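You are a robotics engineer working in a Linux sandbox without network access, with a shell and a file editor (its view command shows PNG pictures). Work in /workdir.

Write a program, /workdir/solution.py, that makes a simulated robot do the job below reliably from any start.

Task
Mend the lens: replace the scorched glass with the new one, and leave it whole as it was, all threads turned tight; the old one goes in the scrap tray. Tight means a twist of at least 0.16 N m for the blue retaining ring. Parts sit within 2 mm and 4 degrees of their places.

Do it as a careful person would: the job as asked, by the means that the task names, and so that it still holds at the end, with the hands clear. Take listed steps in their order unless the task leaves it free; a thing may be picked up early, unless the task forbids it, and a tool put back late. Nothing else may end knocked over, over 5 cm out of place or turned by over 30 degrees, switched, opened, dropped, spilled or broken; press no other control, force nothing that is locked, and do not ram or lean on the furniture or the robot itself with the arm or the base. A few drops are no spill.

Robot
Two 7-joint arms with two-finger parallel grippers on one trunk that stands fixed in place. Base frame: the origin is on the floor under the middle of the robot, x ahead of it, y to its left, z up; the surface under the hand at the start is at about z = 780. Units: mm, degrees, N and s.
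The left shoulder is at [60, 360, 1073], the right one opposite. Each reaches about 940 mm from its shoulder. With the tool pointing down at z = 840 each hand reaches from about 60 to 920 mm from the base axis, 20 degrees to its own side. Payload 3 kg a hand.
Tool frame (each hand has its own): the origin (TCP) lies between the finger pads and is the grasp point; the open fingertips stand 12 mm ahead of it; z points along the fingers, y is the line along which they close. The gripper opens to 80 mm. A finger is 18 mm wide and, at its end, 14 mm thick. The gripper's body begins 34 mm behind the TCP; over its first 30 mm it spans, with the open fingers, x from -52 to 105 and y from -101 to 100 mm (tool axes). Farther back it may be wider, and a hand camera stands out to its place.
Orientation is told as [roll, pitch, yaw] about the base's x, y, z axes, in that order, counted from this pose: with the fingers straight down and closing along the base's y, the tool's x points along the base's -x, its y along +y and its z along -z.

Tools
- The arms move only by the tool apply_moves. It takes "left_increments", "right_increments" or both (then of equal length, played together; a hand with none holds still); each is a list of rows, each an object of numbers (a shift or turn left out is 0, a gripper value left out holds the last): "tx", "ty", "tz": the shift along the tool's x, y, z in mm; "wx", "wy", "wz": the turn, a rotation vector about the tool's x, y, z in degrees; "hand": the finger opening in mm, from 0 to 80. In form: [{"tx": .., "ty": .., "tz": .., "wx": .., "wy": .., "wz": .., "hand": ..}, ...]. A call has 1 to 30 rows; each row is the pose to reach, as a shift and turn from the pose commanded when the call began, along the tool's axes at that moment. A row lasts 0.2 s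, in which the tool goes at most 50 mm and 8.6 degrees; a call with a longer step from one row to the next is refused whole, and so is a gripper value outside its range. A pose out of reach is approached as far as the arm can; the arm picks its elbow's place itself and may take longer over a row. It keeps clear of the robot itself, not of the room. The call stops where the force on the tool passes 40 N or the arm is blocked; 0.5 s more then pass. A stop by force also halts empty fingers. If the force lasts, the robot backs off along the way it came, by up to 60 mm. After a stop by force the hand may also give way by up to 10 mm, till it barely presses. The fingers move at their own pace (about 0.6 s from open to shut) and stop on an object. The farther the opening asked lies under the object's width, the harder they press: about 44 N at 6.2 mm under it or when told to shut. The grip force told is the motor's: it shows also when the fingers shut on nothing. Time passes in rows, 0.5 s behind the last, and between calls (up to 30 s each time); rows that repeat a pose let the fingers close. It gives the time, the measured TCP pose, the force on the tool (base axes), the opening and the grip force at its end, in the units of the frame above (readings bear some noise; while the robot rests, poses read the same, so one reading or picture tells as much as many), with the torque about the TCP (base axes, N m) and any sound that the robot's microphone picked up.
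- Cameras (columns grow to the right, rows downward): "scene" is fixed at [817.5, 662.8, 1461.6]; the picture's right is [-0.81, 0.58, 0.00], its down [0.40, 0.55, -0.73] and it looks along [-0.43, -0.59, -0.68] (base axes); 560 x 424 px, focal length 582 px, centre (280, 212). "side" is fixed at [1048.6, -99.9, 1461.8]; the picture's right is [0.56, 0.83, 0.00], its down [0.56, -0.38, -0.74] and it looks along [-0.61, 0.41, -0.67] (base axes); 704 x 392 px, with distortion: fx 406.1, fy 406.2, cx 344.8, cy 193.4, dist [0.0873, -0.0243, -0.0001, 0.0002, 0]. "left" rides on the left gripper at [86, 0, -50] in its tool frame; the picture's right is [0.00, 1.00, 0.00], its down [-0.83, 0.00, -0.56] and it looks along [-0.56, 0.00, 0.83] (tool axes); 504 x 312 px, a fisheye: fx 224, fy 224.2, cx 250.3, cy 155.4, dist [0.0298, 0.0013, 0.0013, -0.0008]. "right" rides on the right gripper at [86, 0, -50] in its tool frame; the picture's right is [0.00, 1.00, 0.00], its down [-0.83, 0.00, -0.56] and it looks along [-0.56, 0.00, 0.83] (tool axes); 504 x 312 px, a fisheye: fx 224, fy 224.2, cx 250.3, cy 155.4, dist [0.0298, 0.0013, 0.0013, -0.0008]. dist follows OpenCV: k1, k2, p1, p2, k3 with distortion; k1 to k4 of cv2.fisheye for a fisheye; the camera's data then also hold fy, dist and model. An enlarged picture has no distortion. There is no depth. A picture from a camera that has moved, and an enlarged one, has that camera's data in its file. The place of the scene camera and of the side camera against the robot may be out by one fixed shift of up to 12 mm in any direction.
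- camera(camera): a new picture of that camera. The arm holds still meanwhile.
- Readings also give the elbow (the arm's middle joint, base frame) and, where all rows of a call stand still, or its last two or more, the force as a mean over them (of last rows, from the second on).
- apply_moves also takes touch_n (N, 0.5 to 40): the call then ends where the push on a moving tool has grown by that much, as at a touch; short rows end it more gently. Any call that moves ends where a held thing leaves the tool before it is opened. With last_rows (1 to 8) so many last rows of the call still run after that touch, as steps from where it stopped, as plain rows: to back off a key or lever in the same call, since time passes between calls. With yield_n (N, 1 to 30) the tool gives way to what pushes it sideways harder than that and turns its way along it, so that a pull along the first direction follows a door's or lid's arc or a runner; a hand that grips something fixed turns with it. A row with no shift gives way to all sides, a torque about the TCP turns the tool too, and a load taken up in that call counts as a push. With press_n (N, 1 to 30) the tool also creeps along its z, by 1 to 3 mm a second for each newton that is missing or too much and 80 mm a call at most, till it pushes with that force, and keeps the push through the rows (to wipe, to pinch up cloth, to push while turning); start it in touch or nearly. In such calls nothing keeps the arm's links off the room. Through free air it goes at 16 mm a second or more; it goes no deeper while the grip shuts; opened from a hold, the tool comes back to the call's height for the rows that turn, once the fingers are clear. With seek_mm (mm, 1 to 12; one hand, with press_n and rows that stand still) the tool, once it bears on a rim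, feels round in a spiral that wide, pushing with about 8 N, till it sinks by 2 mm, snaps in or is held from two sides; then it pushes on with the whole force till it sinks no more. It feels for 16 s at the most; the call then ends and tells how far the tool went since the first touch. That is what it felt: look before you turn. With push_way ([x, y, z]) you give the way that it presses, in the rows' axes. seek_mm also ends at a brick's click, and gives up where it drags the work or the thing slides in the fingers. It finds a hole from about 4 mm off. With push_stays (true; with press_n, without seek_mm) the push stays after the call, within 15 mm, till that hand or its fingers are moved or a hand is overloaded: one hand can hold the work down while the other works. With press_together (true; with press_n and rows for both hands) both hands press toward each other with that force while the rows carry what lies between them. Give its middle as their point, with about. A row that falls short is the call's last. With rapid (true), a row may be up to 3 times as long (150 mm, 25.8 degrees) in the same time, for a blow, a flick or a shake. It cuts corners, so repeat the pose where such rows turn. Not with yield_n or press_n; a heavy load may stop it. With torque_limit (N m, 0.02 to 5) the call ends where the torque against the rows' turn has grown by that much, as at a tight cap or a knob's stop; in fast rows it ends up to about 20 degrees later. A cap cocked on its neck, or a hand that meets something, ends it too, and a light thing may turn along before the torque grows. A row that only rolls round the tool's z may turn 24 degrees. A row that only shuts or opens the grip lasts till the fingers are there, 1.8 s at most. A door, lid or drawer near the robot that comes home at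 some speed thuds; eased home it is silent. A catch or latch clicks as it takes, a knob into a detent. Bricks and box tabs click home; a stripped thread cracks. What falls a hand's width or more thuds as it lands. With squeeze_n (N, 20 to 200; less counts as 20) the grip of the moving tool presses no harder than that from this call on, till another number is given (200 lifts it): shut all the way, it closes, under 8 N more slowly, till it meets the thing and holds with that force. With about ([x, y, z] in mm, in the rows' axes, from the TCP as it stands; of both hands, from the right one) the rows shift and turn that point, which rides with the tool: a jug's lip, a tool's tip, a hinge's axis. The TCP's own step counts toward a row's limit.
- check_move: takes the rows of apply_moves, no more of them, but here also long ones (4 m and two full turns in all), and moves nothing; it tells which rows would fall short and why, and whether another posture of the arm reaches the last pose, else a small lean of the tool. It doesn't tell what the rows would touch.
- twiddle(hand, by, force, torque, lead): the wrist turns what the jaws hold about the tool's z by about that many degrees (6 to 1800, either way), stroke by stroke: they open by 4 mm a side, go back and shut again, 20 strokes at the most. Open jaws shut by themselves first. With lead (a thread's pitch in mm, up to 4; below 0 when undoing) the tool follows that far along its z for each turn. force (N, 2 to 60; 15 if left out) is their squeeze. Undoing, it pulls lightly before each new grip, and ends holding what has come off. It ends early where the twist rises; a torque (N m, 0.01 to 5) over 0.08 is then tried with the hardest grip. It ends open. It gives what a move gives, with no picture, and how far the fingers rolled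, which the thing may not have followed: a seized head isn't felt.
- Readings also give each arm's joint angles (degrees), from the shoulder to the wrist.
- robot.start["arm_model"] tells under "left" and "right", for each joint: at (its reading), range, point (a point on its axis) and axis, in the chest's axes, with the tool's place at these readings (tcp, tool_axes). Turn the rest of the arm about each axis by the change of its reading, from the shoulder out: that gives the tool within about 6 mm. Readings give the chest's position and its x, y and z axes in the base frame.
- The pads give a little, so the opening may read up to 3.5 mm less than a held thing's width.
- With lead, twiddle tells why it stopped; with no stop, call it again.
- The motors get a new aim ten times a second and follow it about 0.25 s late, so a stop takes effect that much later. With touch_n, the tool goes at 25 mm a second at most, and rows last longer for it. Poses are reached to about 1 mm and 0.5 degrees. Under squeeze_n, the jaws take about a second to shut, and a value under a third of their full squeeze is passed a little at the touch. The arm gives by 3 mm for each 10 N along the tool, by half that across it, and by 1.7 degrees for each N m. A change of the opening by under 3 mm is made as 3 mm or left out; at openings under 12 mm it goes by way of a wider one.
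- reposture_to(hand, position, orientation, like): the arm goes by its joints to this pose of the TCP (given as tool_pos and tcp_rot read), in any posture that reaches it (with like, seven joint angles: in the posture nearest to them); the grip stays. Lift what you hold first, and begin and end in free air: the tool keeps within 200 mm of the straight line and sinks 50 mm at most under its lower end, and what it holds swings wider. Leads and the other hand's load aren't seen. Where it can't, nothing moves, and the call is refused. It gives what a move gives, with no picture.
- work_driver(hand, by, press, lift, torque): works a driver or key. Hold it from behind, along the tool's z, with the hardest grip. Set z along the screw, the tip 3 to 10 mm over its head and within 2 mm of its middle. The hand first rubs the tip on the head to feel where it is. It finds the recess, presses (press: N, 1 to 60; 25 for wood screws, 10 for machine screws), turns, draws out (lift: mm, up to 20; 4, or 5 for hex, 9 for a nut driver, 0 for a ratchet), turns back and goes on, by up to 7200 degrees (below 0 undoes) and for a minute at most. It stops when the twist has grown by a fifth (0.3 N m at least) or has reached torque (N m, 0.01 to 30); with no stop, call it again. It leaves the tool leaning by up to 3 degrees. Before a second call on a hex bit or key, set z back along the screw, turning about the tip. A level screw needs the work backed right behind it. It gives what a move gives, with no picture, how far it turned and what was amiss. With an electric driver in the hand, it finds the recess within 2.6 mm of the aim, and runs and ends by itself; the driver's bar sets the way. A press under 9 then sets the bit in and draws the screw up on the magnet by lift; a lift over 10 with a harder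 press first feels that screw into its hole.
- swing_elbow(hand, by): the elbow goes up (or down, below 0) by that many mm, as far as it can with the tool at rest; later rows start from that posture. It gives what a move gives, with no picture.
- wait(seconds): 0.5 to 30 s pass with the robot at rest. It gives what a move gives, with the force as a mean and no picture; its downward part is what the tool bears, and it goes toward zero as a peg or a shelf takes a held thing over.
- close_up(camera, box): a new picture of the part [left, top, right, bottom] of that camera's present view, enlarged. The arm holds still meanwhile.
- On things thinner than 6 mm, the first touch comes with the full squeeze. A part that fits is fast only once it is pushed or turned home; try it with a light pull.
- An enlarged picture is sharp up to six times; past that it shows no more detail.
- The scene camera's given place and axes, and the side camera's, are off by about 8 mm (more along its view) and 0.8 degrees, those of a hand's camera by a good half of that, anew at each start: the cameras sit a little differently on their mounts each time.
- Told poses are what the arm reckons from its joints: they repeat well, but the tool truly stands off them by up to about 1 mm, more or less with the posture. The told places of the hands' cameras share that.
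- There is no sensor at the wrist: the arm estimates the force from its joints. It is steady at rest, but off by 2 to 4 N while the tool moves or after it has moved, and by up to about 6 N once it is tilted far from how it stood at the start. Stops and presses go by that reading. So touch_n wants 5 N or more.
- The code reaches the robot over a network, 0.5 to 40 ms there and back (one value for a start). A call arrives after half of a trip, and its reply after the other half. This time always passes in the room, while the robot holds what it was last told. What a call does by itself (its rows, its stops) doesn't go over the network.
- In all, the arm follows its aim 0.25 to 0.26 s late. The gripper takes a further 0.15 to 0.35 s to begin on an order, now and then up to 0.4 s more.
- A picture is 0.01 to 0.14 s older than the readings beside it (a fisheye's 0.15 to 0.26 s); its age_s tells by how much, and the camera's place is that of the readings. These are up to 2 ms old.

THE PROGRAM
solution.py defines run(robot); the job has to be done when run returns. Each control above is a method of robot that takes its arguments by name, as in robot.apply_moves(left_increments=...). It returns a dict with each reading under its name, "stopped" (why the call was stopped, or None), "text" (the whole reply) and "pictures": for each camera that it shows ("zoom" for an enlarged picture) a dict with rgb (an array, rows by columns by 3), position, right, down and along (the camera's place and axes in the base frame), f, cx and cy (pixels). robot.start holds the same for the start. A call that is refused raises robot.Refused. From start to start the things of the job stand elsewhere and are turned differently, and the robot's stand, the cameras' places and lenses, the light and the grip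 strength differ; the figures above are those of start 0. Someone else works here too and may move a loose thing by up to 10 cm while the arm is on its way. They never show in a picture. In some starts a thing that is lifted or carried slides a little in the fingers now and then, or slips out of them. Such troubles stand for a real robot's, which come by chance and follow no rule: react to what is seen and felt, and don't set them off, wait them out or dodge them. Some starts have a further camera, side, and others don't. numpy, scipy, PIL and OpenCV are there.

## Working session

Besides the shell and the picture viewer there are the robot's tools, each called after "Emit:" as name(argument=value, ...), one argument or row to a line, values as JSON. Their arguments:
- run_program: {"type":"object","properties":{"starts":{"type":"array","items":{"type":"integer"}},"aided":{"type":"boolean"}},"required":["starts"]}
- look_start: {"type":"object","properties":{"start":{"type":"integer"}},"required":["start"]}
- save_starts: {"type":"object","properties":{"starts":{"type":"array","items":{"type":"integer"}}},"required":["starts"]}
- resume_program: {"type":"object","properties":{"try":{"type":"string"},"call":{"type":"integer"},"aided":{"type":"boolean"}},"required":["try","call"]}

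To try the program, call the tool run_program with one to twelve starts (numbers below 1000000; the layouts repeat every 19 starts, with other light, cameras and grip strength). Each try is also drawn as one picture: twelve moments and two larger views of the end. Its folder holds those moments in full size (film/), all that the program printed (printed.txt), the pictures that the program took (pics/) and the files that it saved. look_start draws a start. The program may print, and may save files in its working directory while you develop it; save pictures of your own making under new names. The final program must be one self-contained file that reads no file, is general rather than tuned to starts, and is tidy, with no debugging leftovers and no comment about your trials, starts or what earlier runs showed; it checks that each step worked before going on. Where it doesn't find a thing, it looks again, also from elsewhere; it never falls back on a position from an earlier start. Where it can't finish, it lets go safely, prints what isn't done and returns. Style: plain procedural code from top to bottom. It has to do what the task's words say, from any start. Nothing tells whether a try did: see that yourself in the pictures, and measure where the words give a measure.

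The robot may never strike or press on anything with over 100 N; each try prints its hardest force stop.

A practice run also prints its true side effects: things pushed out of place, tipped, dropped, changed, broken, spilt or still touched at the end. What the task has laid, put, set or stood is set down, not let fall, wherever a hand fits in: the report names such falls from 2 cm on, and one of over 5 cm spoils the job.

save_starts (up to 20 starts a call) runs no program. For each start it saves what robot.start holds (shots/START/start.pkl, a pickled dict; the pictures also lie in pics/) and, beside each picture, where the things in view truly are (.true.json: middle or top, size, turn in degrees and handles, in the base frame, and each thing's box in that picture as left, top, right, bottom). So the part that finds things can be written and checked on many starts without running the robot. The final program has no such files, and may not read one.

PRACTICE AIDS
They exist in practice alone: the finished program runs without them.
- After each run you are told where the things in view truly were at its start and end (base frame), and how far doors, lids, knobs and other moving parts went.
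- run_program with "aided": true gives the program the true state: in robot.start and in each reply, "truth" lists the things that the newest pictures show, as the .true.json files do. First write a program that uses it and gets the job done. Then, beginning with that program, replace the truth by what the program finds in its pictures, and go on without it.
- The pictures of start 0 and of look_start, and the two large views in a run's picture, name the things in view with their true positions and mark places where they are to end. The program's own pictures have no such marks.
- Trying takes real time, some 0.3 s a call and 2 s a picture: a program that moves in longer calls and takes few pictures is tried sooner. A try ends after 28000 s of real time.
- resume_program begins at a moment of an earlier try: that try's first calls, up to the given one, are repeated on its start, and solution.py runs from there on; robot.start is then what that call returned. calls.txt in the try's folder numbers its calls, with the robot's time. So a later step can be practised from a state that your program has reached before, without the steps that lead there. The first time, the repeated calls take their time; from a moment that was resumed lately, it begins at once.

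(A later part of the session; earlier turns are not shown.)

View /tmp/m.png

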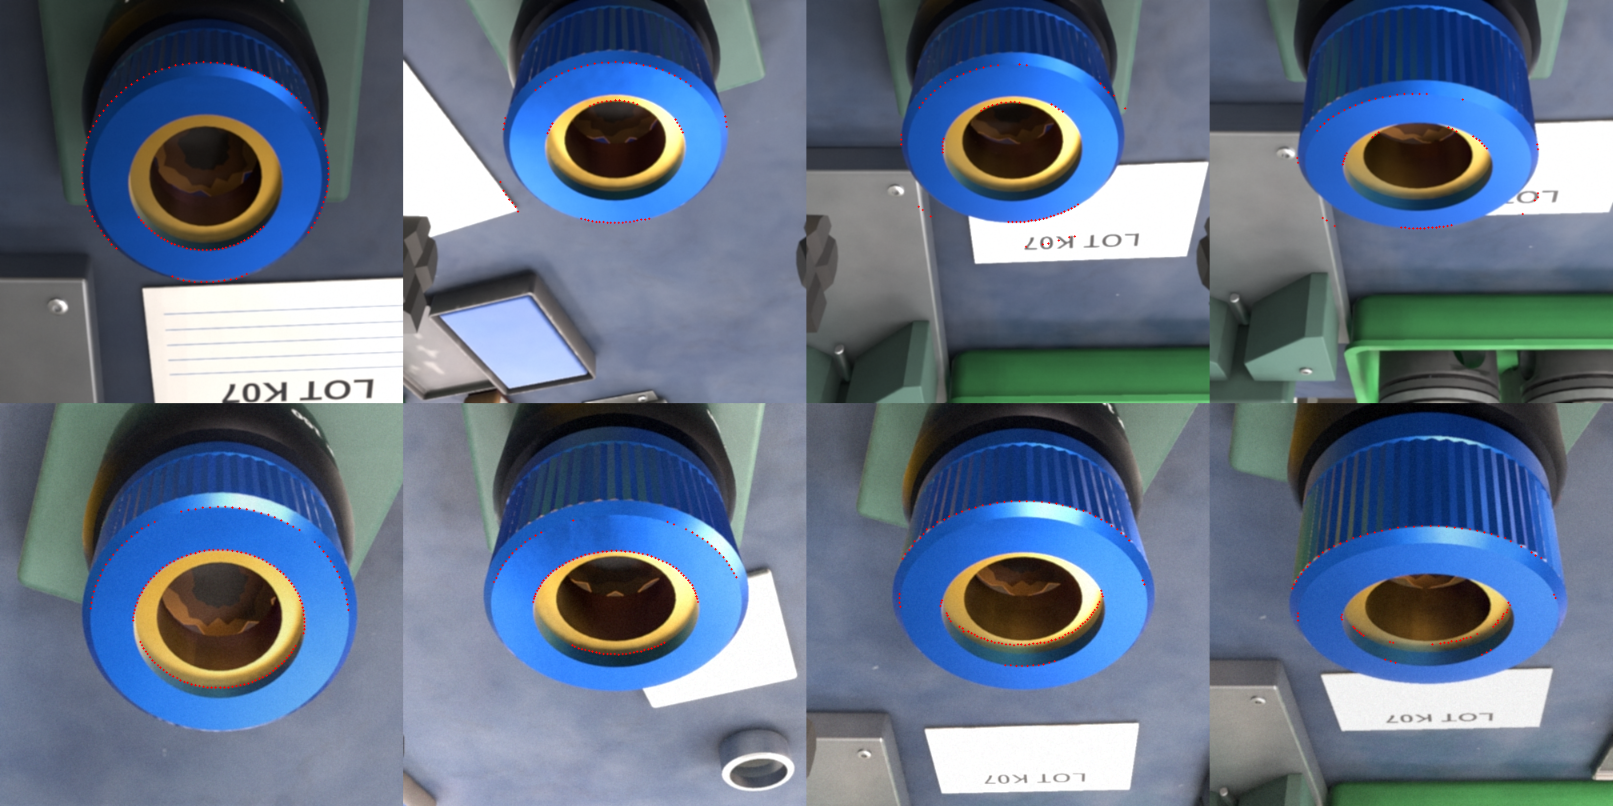

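```bash
cd /workdir; cat > dev/p0_head.py <<'E'
"""Mend the lens: take the stack apart, scrap the scorched glass, build it up with the new one."""

import cv2
import numpy as np
from scipy.optimize import least_squares
from scipy.spatial.transform import Rotation

UP = np.array([0.0, 0.0, 1.0])

# The round parts, in mm: radii of the hole, the flat top face and the wall; whole height;
# height of the top face over the bench in the assembled lens; how deep the fingers take it.
PARTS = {
    "blue ring": dict(hole=18.0, face=27.0, wall=29.0, height=34.0, seated=98.0, grip=23.0),
    "brass ring": dict(hole=13.5, face=20.2, wall=21.0, height=15.0, seated=94.0, grip=8.5),
    "scorched glass": dict(hole=17.0, face=20.0, wall=21.0, height=16.0, seated=84.0, grip=8.5),
    "new glass": dict(hole=17.0, face=20.0, wall=21.0, height=16.0, seated=84.0, grip=8.5),
    "neck": dict(hole=21.6, face=24.3, wall=25.0, height=74.0, seated=74.0, grip=0.0),
}
E
cat > dev/p1_vision.py <<'E'


# ---------------------------------------------------------------- camera geometry

def project(picture, points):
    """Pixel coordinates of base-frame points; points behind the camera fall off the picture."""
    offset = np.asarray(points, float) - picture["position"]
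    x, y, z = offset @ picture["right"], offset @ picture["down"], offset @ picture["along"]
    if picture.get("model") == "fisheye":
        k = picture["dist"]
        radius = np.hypot(x, y) + 1e-9
        angle = np.arctan2(radius, z)
        square = angle ** 2
        scale = angle * (1 + square * (k[0] + square * (k[1] + square * (k[2] + square * k[3])))) / radius
        scale = np.where(angle < 1.3, scale, 1e3)
    else:
        scale = 1 / np.maximum(z, 1e-3)
        if "dist" in picture:
            square = np.minimum((x * x + y * y) * scale ** 2, 1.5)
            scale = scale * (1 + square * (picture["dist"][0] + square * picture["dist"][1]))
    return np.stack([picture["cx"] + picture["f"] * x * scale,
                     picture["cy"] + picture.get("fy", picture["f"]) * y * scale], -1)


def in_picture(picture, pixels, margin=2):
    rows, columns = picture["rgb"].shape[:2]
    return ((pixels >= margin) & (pixels < [columns - 1 - margin, rows - 1 - margin])).all(-1)


def remounted(picture, mount):
    """The picture with its camera shifted and turned by a mounting error (camera axes; mm, degrees)."""
    axes = np.column_stack([picture["right"], picture["down"], picture["along"]])
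    right, down, along = (axes @ Rotation.from_rotvec(mount[3:], degrees=True).as_matrix()).T
    return dict(picture, position=picture["position"] + axes @ mount[:3], right=right, down=down, along=along)


def colours_at(picture, points):
    """Colours seen at a two-dimensional array of points, and which of the points are in view."""
    if "smooth" not in picture:
        picture["smooth"] = cv2.GaussianBlur(picture["rgb"].astype(np.float32), (0, 0), 0.8)
    pixels = project(picture, points).astype(np.float32)
    colours = cv2.remap(picture["smooth"], pixels[..., 0], pixels[..., 1], cv2.INTER_LINEAR,
                        borderMode=cv2.BORDER_REPLICATE)
    return colours, in_picture(picture, pixels)


def plane_axes(axis):
    first = np.cross([0.0, 1.0, 0.0], axis)
    first /= np.linalg.norm(first)
    return first, np.cross(axis, first)


def plane_grid(centre, axis, half, cell):
    """A square grid of points on the plane through centre at right angles to axis."""
    steps = np.arange(-int(half / cell), int(half / cell) + 1) * cell
    first, second = plane_axes(axis)
    return centre + steps[None, :, None] * first + steps[:, None, None] * second


def spokes(axis, count):
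    first, second = plane_axes(axis)
    angles = np.linspace(0, 2 * np.pi, count, endpoint=False)
    return np.outer(np.cos(angles), first) + np.outer(np.sin(angles), second)


def leaned(axis, about_x, about_y):
    return Rotation.from_rotvec([about_x, about_y, 0.0], degrees=True).apply(axis)


def angle_between(first, second):
    return float(np.degrees(np.arccos(np.clip(first @ second, -1, 1))))


# ---------------------------------------------------------------- finding round parts

def face_likeness(name, colours):
    """From 0 to 1: how well colours suit the top face of a part."""
    red, green, blue = np.moveaxis(colours + 4.0, -1, 0)
    top = np.maximum(np.maximum(red, green), blue)
    if name == "blue ring":
        return np.clip(((blue - red) / top - 0.25) / 0.2, 0, 1)
    glare = np.clip((np.minimum(red, green) - 225) / 20, 0, 1)
    if name == "brass ring":
        return np.maximum(np.clip(((np.minimum(red, green) - blue) / top - 0.1) / 0.15, 0, 1), glare)
    tint = (top - np.minimum(np.minimum(red, green), blue)) / top
    return np.clip((0.4 - tint) / 0.15, 0, 1) * np.clip((top - 50) / 50, 0, 1)


def rim_candidates(picture, name, centre, axis, span, cell, count):
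    """The places on one plane where edges and colour look most like the part's top face."""
    part = PARTS[name]
    reach = part["face"] + 3 * cell
    grid = plane_grid(centre, axis, span + reach, cell)
    colours, visible = colours_at(picture, grid)
    slope = cv2.Sobel(colours, -1, 1, 0) / 8 + 1j * cv2.Sobel(colours, -1, 0, 1) / 8
    bearing = (slope ** 2).sum(2)
    bearing *= visible / (np.abs(bearing) + 30)

    x, y, _ = np.moveaxis(plane_grid(np.zeros(3), UP, reach, cell), -1, 0)
    radius = np.hypot(x, y)
    rims = [np.exp(-0.5 * ((radius - part[key]) / cell) ** 2) for key in ("hole", "face")]
    face = np.exp(-((2 * radius - part["hole"] - part["face"]) / (part["face"] - part["hole"]) * 1.5) ** 4)
    face /= face.sum()
    pattern = (0.6 * rims[0] / rims[0].sum() + 0.4 * rims[1] / rims[1].sum()) * np.exp(2j * np.arctan2(y, x))

    def correlate(image, kernel):
        return cv2.matchTemplate(image.astype(np.float32), kernel.astype(np.float32), cv2.TM_CCORR)

    score = correlate(bearing.real, pattern.real) + correlate(bearing.imag, pattern.imag)
    score *= correlate(face_likeness(name, colours) * visible, face) ** 2
    peaks = np.argwhere((score >= cv2.dilate(score, np.ones((5, 5)))) & (score > 0.03))
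    peaks = sorted(peaks, key=lambda peak: -score[tuple(peak)])[:count]
    border = len(x) // 2
    return [(float(score[row, column]), grid[row + border, column + border], axis) for row, column in peaks]


def rim_rays(picture, centre, axis, radius, window):
    """Viewing rays through the strongest edge within window of a circle, spoke by spoke."""
    step = 0.05
    outward = spokes(axis, 3 * SPOKES)
    radii = radius + np.arange(-window - 4 * step, window + 4.5 * step, step)
    colours, visible = colours_at(picture, centre + radii[:, None, None] * outward)
    colours = colours.reshape(len(radii), SPOKES, 3, 3).mean(2)
    contrast = np.linalg.norm(colours[6:] - colours[:-6], axis=2)
    peak, spoke = contrast[1:-1].argmax(0) + 1, np.arange(SPOKES)
    before, top, after = contrast[peak - 1, spoke], contrast[peak, spoke], contrast[peak + 1, spoke]
    found = (top >= before) & (top >= after) & (top > 5) & visible[:, 1::3].all(0)
    shift = np.clip(0.5 * (before - after) / np.minimum(before - 2 * top + after, -1e-6), -0.5, 0.5)
    points = centre + (radii[peak + 3] + step * shift)[:, None] * outward[1::3]
    return (points - picture["position"])[found]


def ray_radii(origin, rays, centre, axis):
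    """How far from centre the rays meet the plane of a top face."""
    length = ((centre - origin) @ axis) / (rays @ axis)
    return np.linalg.norm(origin + length[:, None] * rays - centre, axis=1)


def fit_rims(picture, name, centre, axis, may_lean):
    """Refine a part's pose on the two rims of its top face; the score is the share of rim found."""
    radii = PARTS[name]["hole"], PARTS[name]["face"]
    unknowns = np.r_[centre, 0.0, 0.0, 0.0]

    def misfit(values):
        normal = leaned(axis, *values[3:5])
        misses = [ray_radii(picture["position"], found, values[:3], normal) - radius - sign * values[5]
                  for found, radius, sign in zip(rays, radii, (-1, 1))]
        return np.concatenate(misses + [values[3:5] * (0.01 if may_lean else 3.0), [2 * values[5]]])

    for window in (1.0, 0.6, 0.35, 0.35):
        rays = [rim_rays(picture, unknowns[:3], leaned(axis, *unknowns[3:5]), radius, window) for radius in radii]
        if len(rays[0]) < SPOKES / 5:
            return None
        result = least_squares(misfit, unknowns, loss="cauchy", f_scale=window / 4, max_nfev=12)
        unknowns = result.x
    hits = np.exp(-0.5 * (result.fun[:-3] / 0.12) ** 2)
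    score = (0.6 * hits[:len(rays[0])].sum() + 0.4 * hits[len(rays[0]):].sum()) / SPOKES
    centre, axis = unknowns[:3], leaned(axis, *unknowns[3:5])
    band = np.linspace(radii[0] + 0.6, radii[1] - 0.6, 8)
    colours, visible = colours_at(picture, centre + band[:, None, None] * spokes(axis, SPOKES))
    plain = np.mean(np.linalg.norm(np.diff(colours, axis=0), axis=2).max(0) < 25)
    score *= plain * np.mean(face_likeness(name, colours) * visible) ** 0.5
    return dict(centre=centre, axis=axis, score=float(score), rays=rays)


def measure(picture, name, centre, span, depths=(0.0,), axes=(UP,), may_lean=False):
    """The best fit of a part's top face near centre, tried at several depths along the line of sight."""
    sight = centre - picture["position"]
    sight /= abs(sight @ axes[0])
    candidates = [candidate for depth in depths for axis in axes
                  for candidate in rim_candidates(picture, name, centre + depth * sight, axis, span, 0.5, 2)]
    candidates.sort(key=lambda candidate: -candidate[0])
    best = None
    for _, place, axis in candidates[:8]:
        fit = fit_rims(picture, name, place, axis, may_lean)
        if fit and (best is None or fit["score"] > best["score"]):
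            best = fit
        if best and best["score"] > 0.85:
            break
    return best
E
echo "SPOKES = 120" >> dev/p0_head.py
cat > dev/t1.py <<'E'
import pickle,time
exec(open('dev/p0_head.py').read()+open('dev/p1_vision.py').read())
np.set_printoptions(precision=2,suppress=True,linewidth=150)
for run in ['006_start1','006_start4','006_start15']:
    D=pickle.load(open(f'runs/{run}/calib.pkl','rb'))
    obs=[];t=time.time()
    for d in D:
        f=measure(d['z'],'blue ring',d['B'],12,np.arange(-9,9.1,1.5))
        obs.append((d['z'],f))
    print(run,np.round([o[1]['score'] for o in obs],2),(time.time()-t)/12)
    def solve(idx,freez,freer=True):
        def res(x):
            out=[]
            for i in idx:
                z,f=obs[i]; c=remounted(z,x[:6]); T=np.c_[c['right'],c['down'],c['along']]@np.linalg.inv(np.c_[z['right'],z['down'],z['along']])
                for e,r in zip(f['rays'],x[9:11]): out.append(ray_radii(c['position'],e@T.T,x[6:9],UP)-r)
            return np.r_[np.concatenate(out),(x[8]-878)*(1e-4 if freez else 10),(x[9:11]-[18,27])*(1e-4 if freer else 30),x[:3]/4,x[3:6]/.5]
        o=least_squares(res,np.r_[np.zeros(6),D[0]['B'],18,27],loss='soft_l1',f_scale=.3)
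        return o.x,np.median(np.abs(o.fun))
    for idx,fz,fr in [(range(12),True,True),(range(12),True,False),(range(12),False,False),(range(6),False,True),(range(6),False,False),([1,2,4,5],False,False),([0,2,4],False,False),([2,4,7,8],True,False)]:
        x,m=solve(idx,fz,fr); print(len(idx),fz,x,round(m,3))
    x,m=solve(range(6),False,False)
    for d in D:
        c=remounted(d['z'],x[:6]); f=measure(c,'blue ring',x[6:9],5,may_lean=True); print('   ',f['centre']-x[6:9],f['axis'][:2]*57.3,round(f['score'],2))
E
python3 dev/t1.py
```

```text
006_start1 [0.84 0.97 0.89 0.86 0.91 0.95 0.93 0.83 0.88 0.89 0.85 0.81] 0.20807892084121704
12 True [  3.1   -0.39  -0.82  -0.19   0.23  -0.12 735.6  121.69 879.17  17.89  26.88] 0.105
12 True [  3.1   -0.51  -0.88  -0.22   0.23  -0.11 735.61 121.69 879.1   17.91  26.92] 0.107
12 False [  3.1   -0.61  -0.85  -0.23   0.23  -0.11 735.61 121.68 879.    17.92  26.93] 0.109
6 False [  3.13  -1.69  -0.71  -0.42   0.22  -0.2  735.6  121.73 878.    18.02  27.08] 0.102
6 False [  3.12  -1.51  -0.49  -0.36   0.22  -0.2  735.6  121.73 878.    17.99  27.01] 0.104
4 False [  3.39  -1.48  -0.58  -0.37   0.13  -0.02 735.54 121.69 878.    17.99  27.02] 0.078
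3 False [  3.76  -1.06  -0.97  -0.13  -0.06  -0.1  735.44 121.64 878.    18.    27.01] 0.059
4 True [  3.08  -0.29  -1.75   0.11   0.26  -0.06 735.48 121.64 878.54  17.98  27.01] 0.079
    [-0.01  0.16  0.39] [0.12 0.15] 0.84
    [-0.01 -0.22  0.31] [-0.15  0.16] 0.97
    [-0.13  0.08 -0.23] [-0.16  0.22] 0.89
    [-0.1   0.06  0.26] [0.13 0.14] 0.86
    [-0.18 -0.03  0.04] [ 0.04 -0.04] 0.9
    [-0.05  0.1   0.05] [ 0.07 -0.02] 0.94
    [ 0.03 -0.06  0.45] [0.13 0.17] 0.92
    [ 0.02 -0.13  0.43] [0.13 0.15] 0.83
    [ 0.08 -0.05  0.13] [-0.02  0.07] 0.88
    [-0.18  0.22  0.45] [0.04 0.17] 0.89
    [-0.29 -0.25  0.13] [0.2  0.12] 0.82
    [-0.08 -0.21  0.32] [0.12 0.16] 0.8
006_start4 [0.85 0.86 0.78 0.04 0.81 0.92 0.83 0.74 0.82 0.85 0.8  0.82] 0.2773843804995219
12 True [ -3.48   3.37 -12.1   -0.42   0.59  -0.35 770.5  -51.84 875.34  18.06  27.2 ] 0.178
12 True [ -3.45   3.55 -11.99  -0.38   0.58  -0.35 770.49 -51.84 875.43  18.03  27.15] 0.178
12 False [ -3.43   3.69 -12.03  -0.37   0.57  -0.35 770.48 -51.84 875.57  18.02  27.13] 0.176
6 False [ -2.42   5.34 -13.94  -0.25   0.22   0.09 770.5  -51.86 878.    18.04  27.2 ] 0.145
6 False [ -2.41   5.64 -13.51  -0.14   0.22   0.09 770.5  -51.86 878.    17.99  27.09] 0.142
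4 False [ -2.26   5.2  -13.5   -0.3    0.15   0.08 770.48 -51.82 878.    17.99  27.06] 0.093
3 False [ -2.95   5.81 -13.83  -0.04   0.46   0.19 770.6  -51.77 878.    18.    27.08] 0.085
4 True [ -3.69   3.51 -11.    -0.45   0.66  -0.81 770.62 -51.75 875.44  17.95  27.  ] 0.085
    [-0.3  -0.26  1.29] [ 0.56 -0.06] 0.85
    [-0.34 -0.44  0.79] [0.24 0.13] 0.86
    [-0.   -0.21  0.39] [0.22 0.13] 0.79
    [-0.14 -0.26  0.25] [0.88 0.14] 0.75
    [0.05 0.13 0.09] [ 0.2  -0.39] 0.81
    [-0.13  0.3   0.49] [ 0.26 -0.42] 0.91
    [-0.53  0.12  0.25] [0.85 0.13] 0.82
    [-0.94  0.34 -0.1 ] [ 0.68 -0.03] 0.75
    [ 0.46 -0.67  0.13] [0.56 0.18] 0.83
    [-0.55 -0.73 -0.36] [0.81 0.09] 0.85
    [-0.28  0.4  -0.18] [0.68 0.02] 0.8
    [-0.29 -0.27 -0.22] [ 0.7  -0.07] 0.82
006_start15 [0.9  0.9  0.85 0.87 0.82 0.93 0.92 0.68 0.92 0.92 0.91 0.9 ] 0.18512177467346191
12 True [ -1.69  -4.19   7.33  -0.3   -0.55   0.1  516.63  81.01 878.1   17.97  27.  ] 0.098
12 True [ -1.69  -4.2    7.33  -0.31  -0.54   0.1  516.63  81.01 878.09  17.98  27.  ] 0.098
12 False [ -1.69  -4.26   7.36  -0.31  -0.54   0.11 516.63  81.01 878.02  17.98  27.01] 0.1
6 False [ -2.6   -4.07   7.66  -0.24  -0.19  -0.37 516.65  80.98 878.    17.93  26.95] 0.075
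6 False [ -2.62  -4.25   7.46  -0.3   -0.19  -0.38 516.65  80.98 878.    17.98  27.  ] 0.074
4 False [ -2.05  -4.41   7.48  -0.36  -0.42  -0.18 516.64  80.99 878.    17.99  27.  ] 0.08
3 False [ -2.39  -4.3    7.41  -0.3   -0.2   -0.06 516.68  81.11 878.    17.99  27.  ] 0.043
4 True [ -1.55  -5.12   8.19  -0.61  -0.56   0.23 516.66  81.12 877.54  17.98  27.  ] 0.061
    [ 0.12 -0.11 -0.09] [0.06 0.23] 0.89
    [-0.1  0.1 -0.4] [-0.15  0.2 ] 0.9
    [ 0.11  0.18 -0.03] [-0.17  0.19] 0.84
    [-0.07  0.06 -0.01] [-0.07  0.05] 0.86
    [-0.01  0.06 -0.04] [-0.01  0.12] 0.81
    [ 0.08 -0.1  -0.13] [-0.02  0.07] 0.93
    [-0.18  0.58 -0.02] [-0.12  0.1 ] 0.93
    [ 0.02  0.07 -0.28] [0.17 0.27] 0.67
    [ 0.13  0.67 -0.4 ] [-0.1   0.06] 0.92
    [ 0.3   0.47 -0.03] [-0.25  0.21] 0.91
    [ 0.19  0.04 -0.21] [0.09 0.07] 0.91
    [ 0.58  0.36 -0.22] [-0.05  0.19] 0.9
```

```bash
cd /workdir; cat >> dev/p0_head.py <<'E'
BENCH = 780.0
TRAY = dict(short=95.0, long=100.0, height=24.0, floor=4.0)
MAP_CELL = 4.0
BENCH_MAP = np.stack(np.meshgrid(np.arange(250, 1050, MAP_CELL), np.arange(-600, 700, MAP_CELL), [BENCH]), -1)[:, :, 0]
E
cat >> dev/p1_vision.py <<'E'


def scorched_share(picture, fit):
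    """The share of a glass that shows brown."""
    face_colour, _ = colours_at(picture, fit["centre"] + 18.5 * spokes(fit["axis"], SPOKES)[None])
    pane = fit["centre"] - 6.0 * fit["axis"] + np.arange(6.0, 13.0)[:, None, None] * spokes(fit["axis"], SPOKES)
    colours, _ = colours_at(picture, pane)
    red, green, blue = np.moveaxis((colours + 4) / np.median(face_colour[0] + 4, axis=0), -1, 0)
    return float(np.mean((red > 1.2 * green) & (red > 1.4 * blue)))


# ---------------------------------------------------------------- finding the tray and free bench

def find_tray(picture):
    """The middle of the yellow tray's floor, or None."""
    cell = 2.0
    middle = BENCH_MAP.mean((0, 1))
    outline = True
    for height in (3.0, TRAY["height"] - 1):
        grid = plane_grid(middle + height * UP, UP, 560, cell)
        colours, visible = colours_at(picture, grid)
        red, green, blue = np.moveaxis(colours + 4.0, -1, 0)
        yellow = visible & (red > 50) & (blue < 0.68 * green) & (green > 0.55 * red) & (green < 1.1 * red)
        filled = np.zeros(yellow.shape, np.uint8)
        closed = cv2.morphologyEx(yellow.astype(np.uint8), cv2.MORPH_CLOSE, np.ones((3, 3), np.uint8))
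        cv2.drawContours(filled, cv2.findContours(closed, cv2.RETR_EXTERNAL, cv2.CHAIN_APPROX_SIMPLE)[0], -1, 1, -1)
        outline = outline & filled
    outline = cv2.morphologyEx(outline, cv2.MORPH_OPEN, np.ones((7, 7), np.uint8))
    best = None
    for contour in cv2.findContours(outline, cv2.RETR_EXTERNAL, cv2.CHAIN_APPROX_SIMPLE)[0]:
        (column, row), sides, _ = cv2.minAreaRect(contour)
        short, long = (np.sort(sides) + 1) * cell
        misfit = max(abs(short - TRAY["short"]), abs(long - TRAY["long"]))
        if misfit < 12 and cv2.contourArea(contour) > 0.7 * sides[0] * sides[1] and (best is None or misfit < best[0]):
            best = misfit, np.r_[grid[0, 0, :2] + cell * np.array([column, row]), BENCH + TRAY["floor"]]
    return best and best[1]


def bench_tones(picture):
    """Brightness and two colour ratios, as logarithms, for each cell of the bench map."""
    colours, visible = colours_at(picture, BENCH_MAP)
    red, green, blue = np.moveaxis(np.log(colours + 6.0), -1, 0)
    return np.stack([green, red - green, blue - green], -1), visible


def bare_bench(tones, usual):
    """The cells that have the bench's usual colour and no edge in them."""
    alike = (np.abs(tones - usual) < [0.75, 0.13, 0.15]).all(-1)
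    spread = cv2.morphologyEx(tones[..., 0], cv2.MORPH_GRADIENT, np.ones((3, 3), np.uint8))
    taken = (~alike | (spread > 0.3)).astype(np.uint8)
    count, labels, sizes, _ = cv2.connectedComponentsWithStats(taken)
    return (taken == 0) | (sizes[labels, cv2.CC_STAT_AREA] < 22)
E
cat > dev/t2.py <<'E'
import pickle,time,json,glob
exec(open('dev/p0_head.py').read()+open('dev/p1_vision.py').read())
np.set_printoptions(precision=1,suppress=True,linewidth=150)
ims=[]
for s in range(19):
    d=pickle.load(open(f'shots/{s}/start.pkl','rb'))
    T={o['name']:o for o in json.load(open(f'shots/{s}/pics/000_scene.true.json'))['things']}
    B=np.array(T['lens barrel']['centre']);N=np.array(T['new glass']['centre']);Y=np.array(T['scrap tray']['centre'])
    line='%2d'%s
    for cam in ('scene','side','left','right'):
        p=d['pictures'].get(cam)
        if not p: continue
        line+=' | '+cam[:2]
        for name,P,z in (('blue ring',B,878),('new glass',N,798)):
            c=rim_candidates(p,name,np.array([650,50,z]),UP,450,1.5,30)
            rank=[i for i,k in enumerate(c) if np.linalg.norm(k[1][:2]-P[:2])<35]
            line+=' %s:%s'%(name[0],'%d/%.2f'%(rank[0],c[rank[0]][0]) if rank else '  -   ')
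        t=find_tray(p); line+=' t:%s'%(' -' if t is None else '%2.0f'%np.linalg.norm(t[:2]-Y[:2]))
        if cam=='left':
            tones,vis=bench_tones(p)
            near=vis&(np.linalg.norm(BENCH_MAP[...,:2]-B[:2],axis=2)<220)
            bl=near&(tones[...,2]>tones[...,1]+.05)
            usual=np.median(tones[bl],axis=0)
            free=bare_bench(tones,usual)&vis
            im=colours_at(p,BENCH_MAP)[0].clip(0,255).astype(np.uint8); im[~vis]=0
            im[free]=im[free]*0.7+np.array([0,75,0])
            ims.append(im)
    print(line)
ims+=ims[:2]
cv2.imwrite('/tmp/m.png',np.vstack([np.hstack(ims[i*7:i*7+7]) for i in range(3)])[:,:,::-1])
E
python3 dev/t2.py
```

```text
 0 | sc b:0/0.87 n:0/0.89 t:14 | si b:0/0.93 n:0/0.83 t:19 | le b:0/0.59 n:4/0.35 t: 8 | ri b:0/0.82 n:0/0.83 t: 2
 1 | sc b:0/0.95 n:0/0.92 t: 6 | si b:0/0.94 n:0/0.92 t: 7 | le b:0/0.66 n:1/0.56 t: 7 | ri b:0/0.83 n:0/0.72 t: 4
 2 | sc b:0/0.81 n:0/0.87 t:22 | si b:0/0.96 n:0/0.76 t: 5 | le b:3/0.17 n:0/0.73 t: 9 | ri b:0/0.70 n:3/0.43 t: 3
 3 | sc b:0/0.88 n:0/0.90 t:12 | si b:0/0.94 n:1/0.76 t: 5 | le b:0/0.63 n:0/0.78 t: 4 | ri b:0/0.89 n:3/0.39 t: 1
 4 | sc b:0/0.92 n:0/0.84 t:12 | si b:0/0.82 n:0/0.69 t:14 | le b:0/0.35 n:0/0.81 t:13 | ri b:0/0.51 n:0/0.84 t:13
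 5 | sc b:0/0.90 n:1/0.90 t:13 | si b:0/0.82 n:0/0.79 t: 7 | le b:0/0.76 n:0/0.77 t:10 | ri b:0/0.92 n:0/0.82 t: 5
 6 | sc b:0/0.95 n:0/0.91 t: 5 | si b:22/0.07 n:0/0.81 t:36 | le b:0/0.76 n:0/0.84 t: 6 | ri b:0/0.91 n:1/0.63 t: 6
 7 | sc b:0/0.87 n:0/0.89 t:19 | si b:0/0.91 n:0/0.75 t: 5 | le b:0/0.32 n:0/0.84 t: 1 | ri b:0/0.89 n:0/0.69 t: 7
 8 | sc b:0/0.89 n:0/0.90 t: 6 | si b:0/0.81 n:0/0.84 t:24 | le b:0/0.57 n:0/0.62 t:10 | ri b:0/0.83 n:0/0.79 t:12
 9 | sc b:0/0.87 n:0/0.85 t: 6 | si b:0/0.94 n:1/0.78 t: 2 | le b:0/0.82 n:0/0.67 t: 2 | ri b:0/0.52 n:0/0.79 t:10
10 | sc b:0/0.88 n:0/0.91 t: 9 | si b:0/0.94 n:0/0.89 t: 4 | le b:0/0.64 n:1/0.54 t: - | ri b:0/0.83 n:0/0.85 t: 9
11 | sc b:0/0.93 n:1/0.70 t:10 | si b:0/0.96 n:0/0.88 t:12 | le b:0/0.82 n:0/0.82 t: 6 | ri b:0/0.89 n:0/0.79 t: 2
12 | sc b:0/0.94 n:0/0.93 t:16 | si b:0/0.80 n:0/0.88 t:14 | le b:0/0.77 n:0/0.86 t: 7 | ri b:0/0.95 n:0/0.79 t: 5
13 | sc b:0/0.91 n:0/0.88 t:11 | si b:0/0.94 n:0/0.82 t:14 | le b:0/0.77 n:1/0.61 t:10 | ri b:0/0.86 n:2/0.42 t: 9
14 | sc b:0/0.90 n:0/0.92 t:19 | si b:0/0.91 n:0/0.84 t:12 | le b:0/0.72 n:1/0.60 t: - | ri b:0/0.83 n:0/0.77 t: 7
15 | sc b:0/0.89 n:0/0.92 t:11 | si b:0/0.93 n:0/0.90 t: 4 | le b:0/0.69 n:0/0.77 t: - | ri b:0/0.93 n:1/0.74 t: -
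16 | sc b:0/0.94 n:0/0.88 t: 7 | si b:0/0.89 n:0/0.93 t:14 | le b:0/0.83 n:0/0.82 t:11 | ri b:  -    n:0/0.77 t: 5
17 | sc b:0/0.95 n:0/0.91 t:23 | si b:0/0.88 n:0/0.86 t:14 | le b:0/0.80 n:0/0.78 t: - | ri b:0/0.84 n:0/0.86 t: 4
18 | sc b:0/0.84 n:0/0.76 t: - | si b:0/0.93 n:0/0.85 t:17 | le b:0/0.77 n:0/0.76 t: 8 | ri b:0/0.92 n:0/0.78 t: -
```

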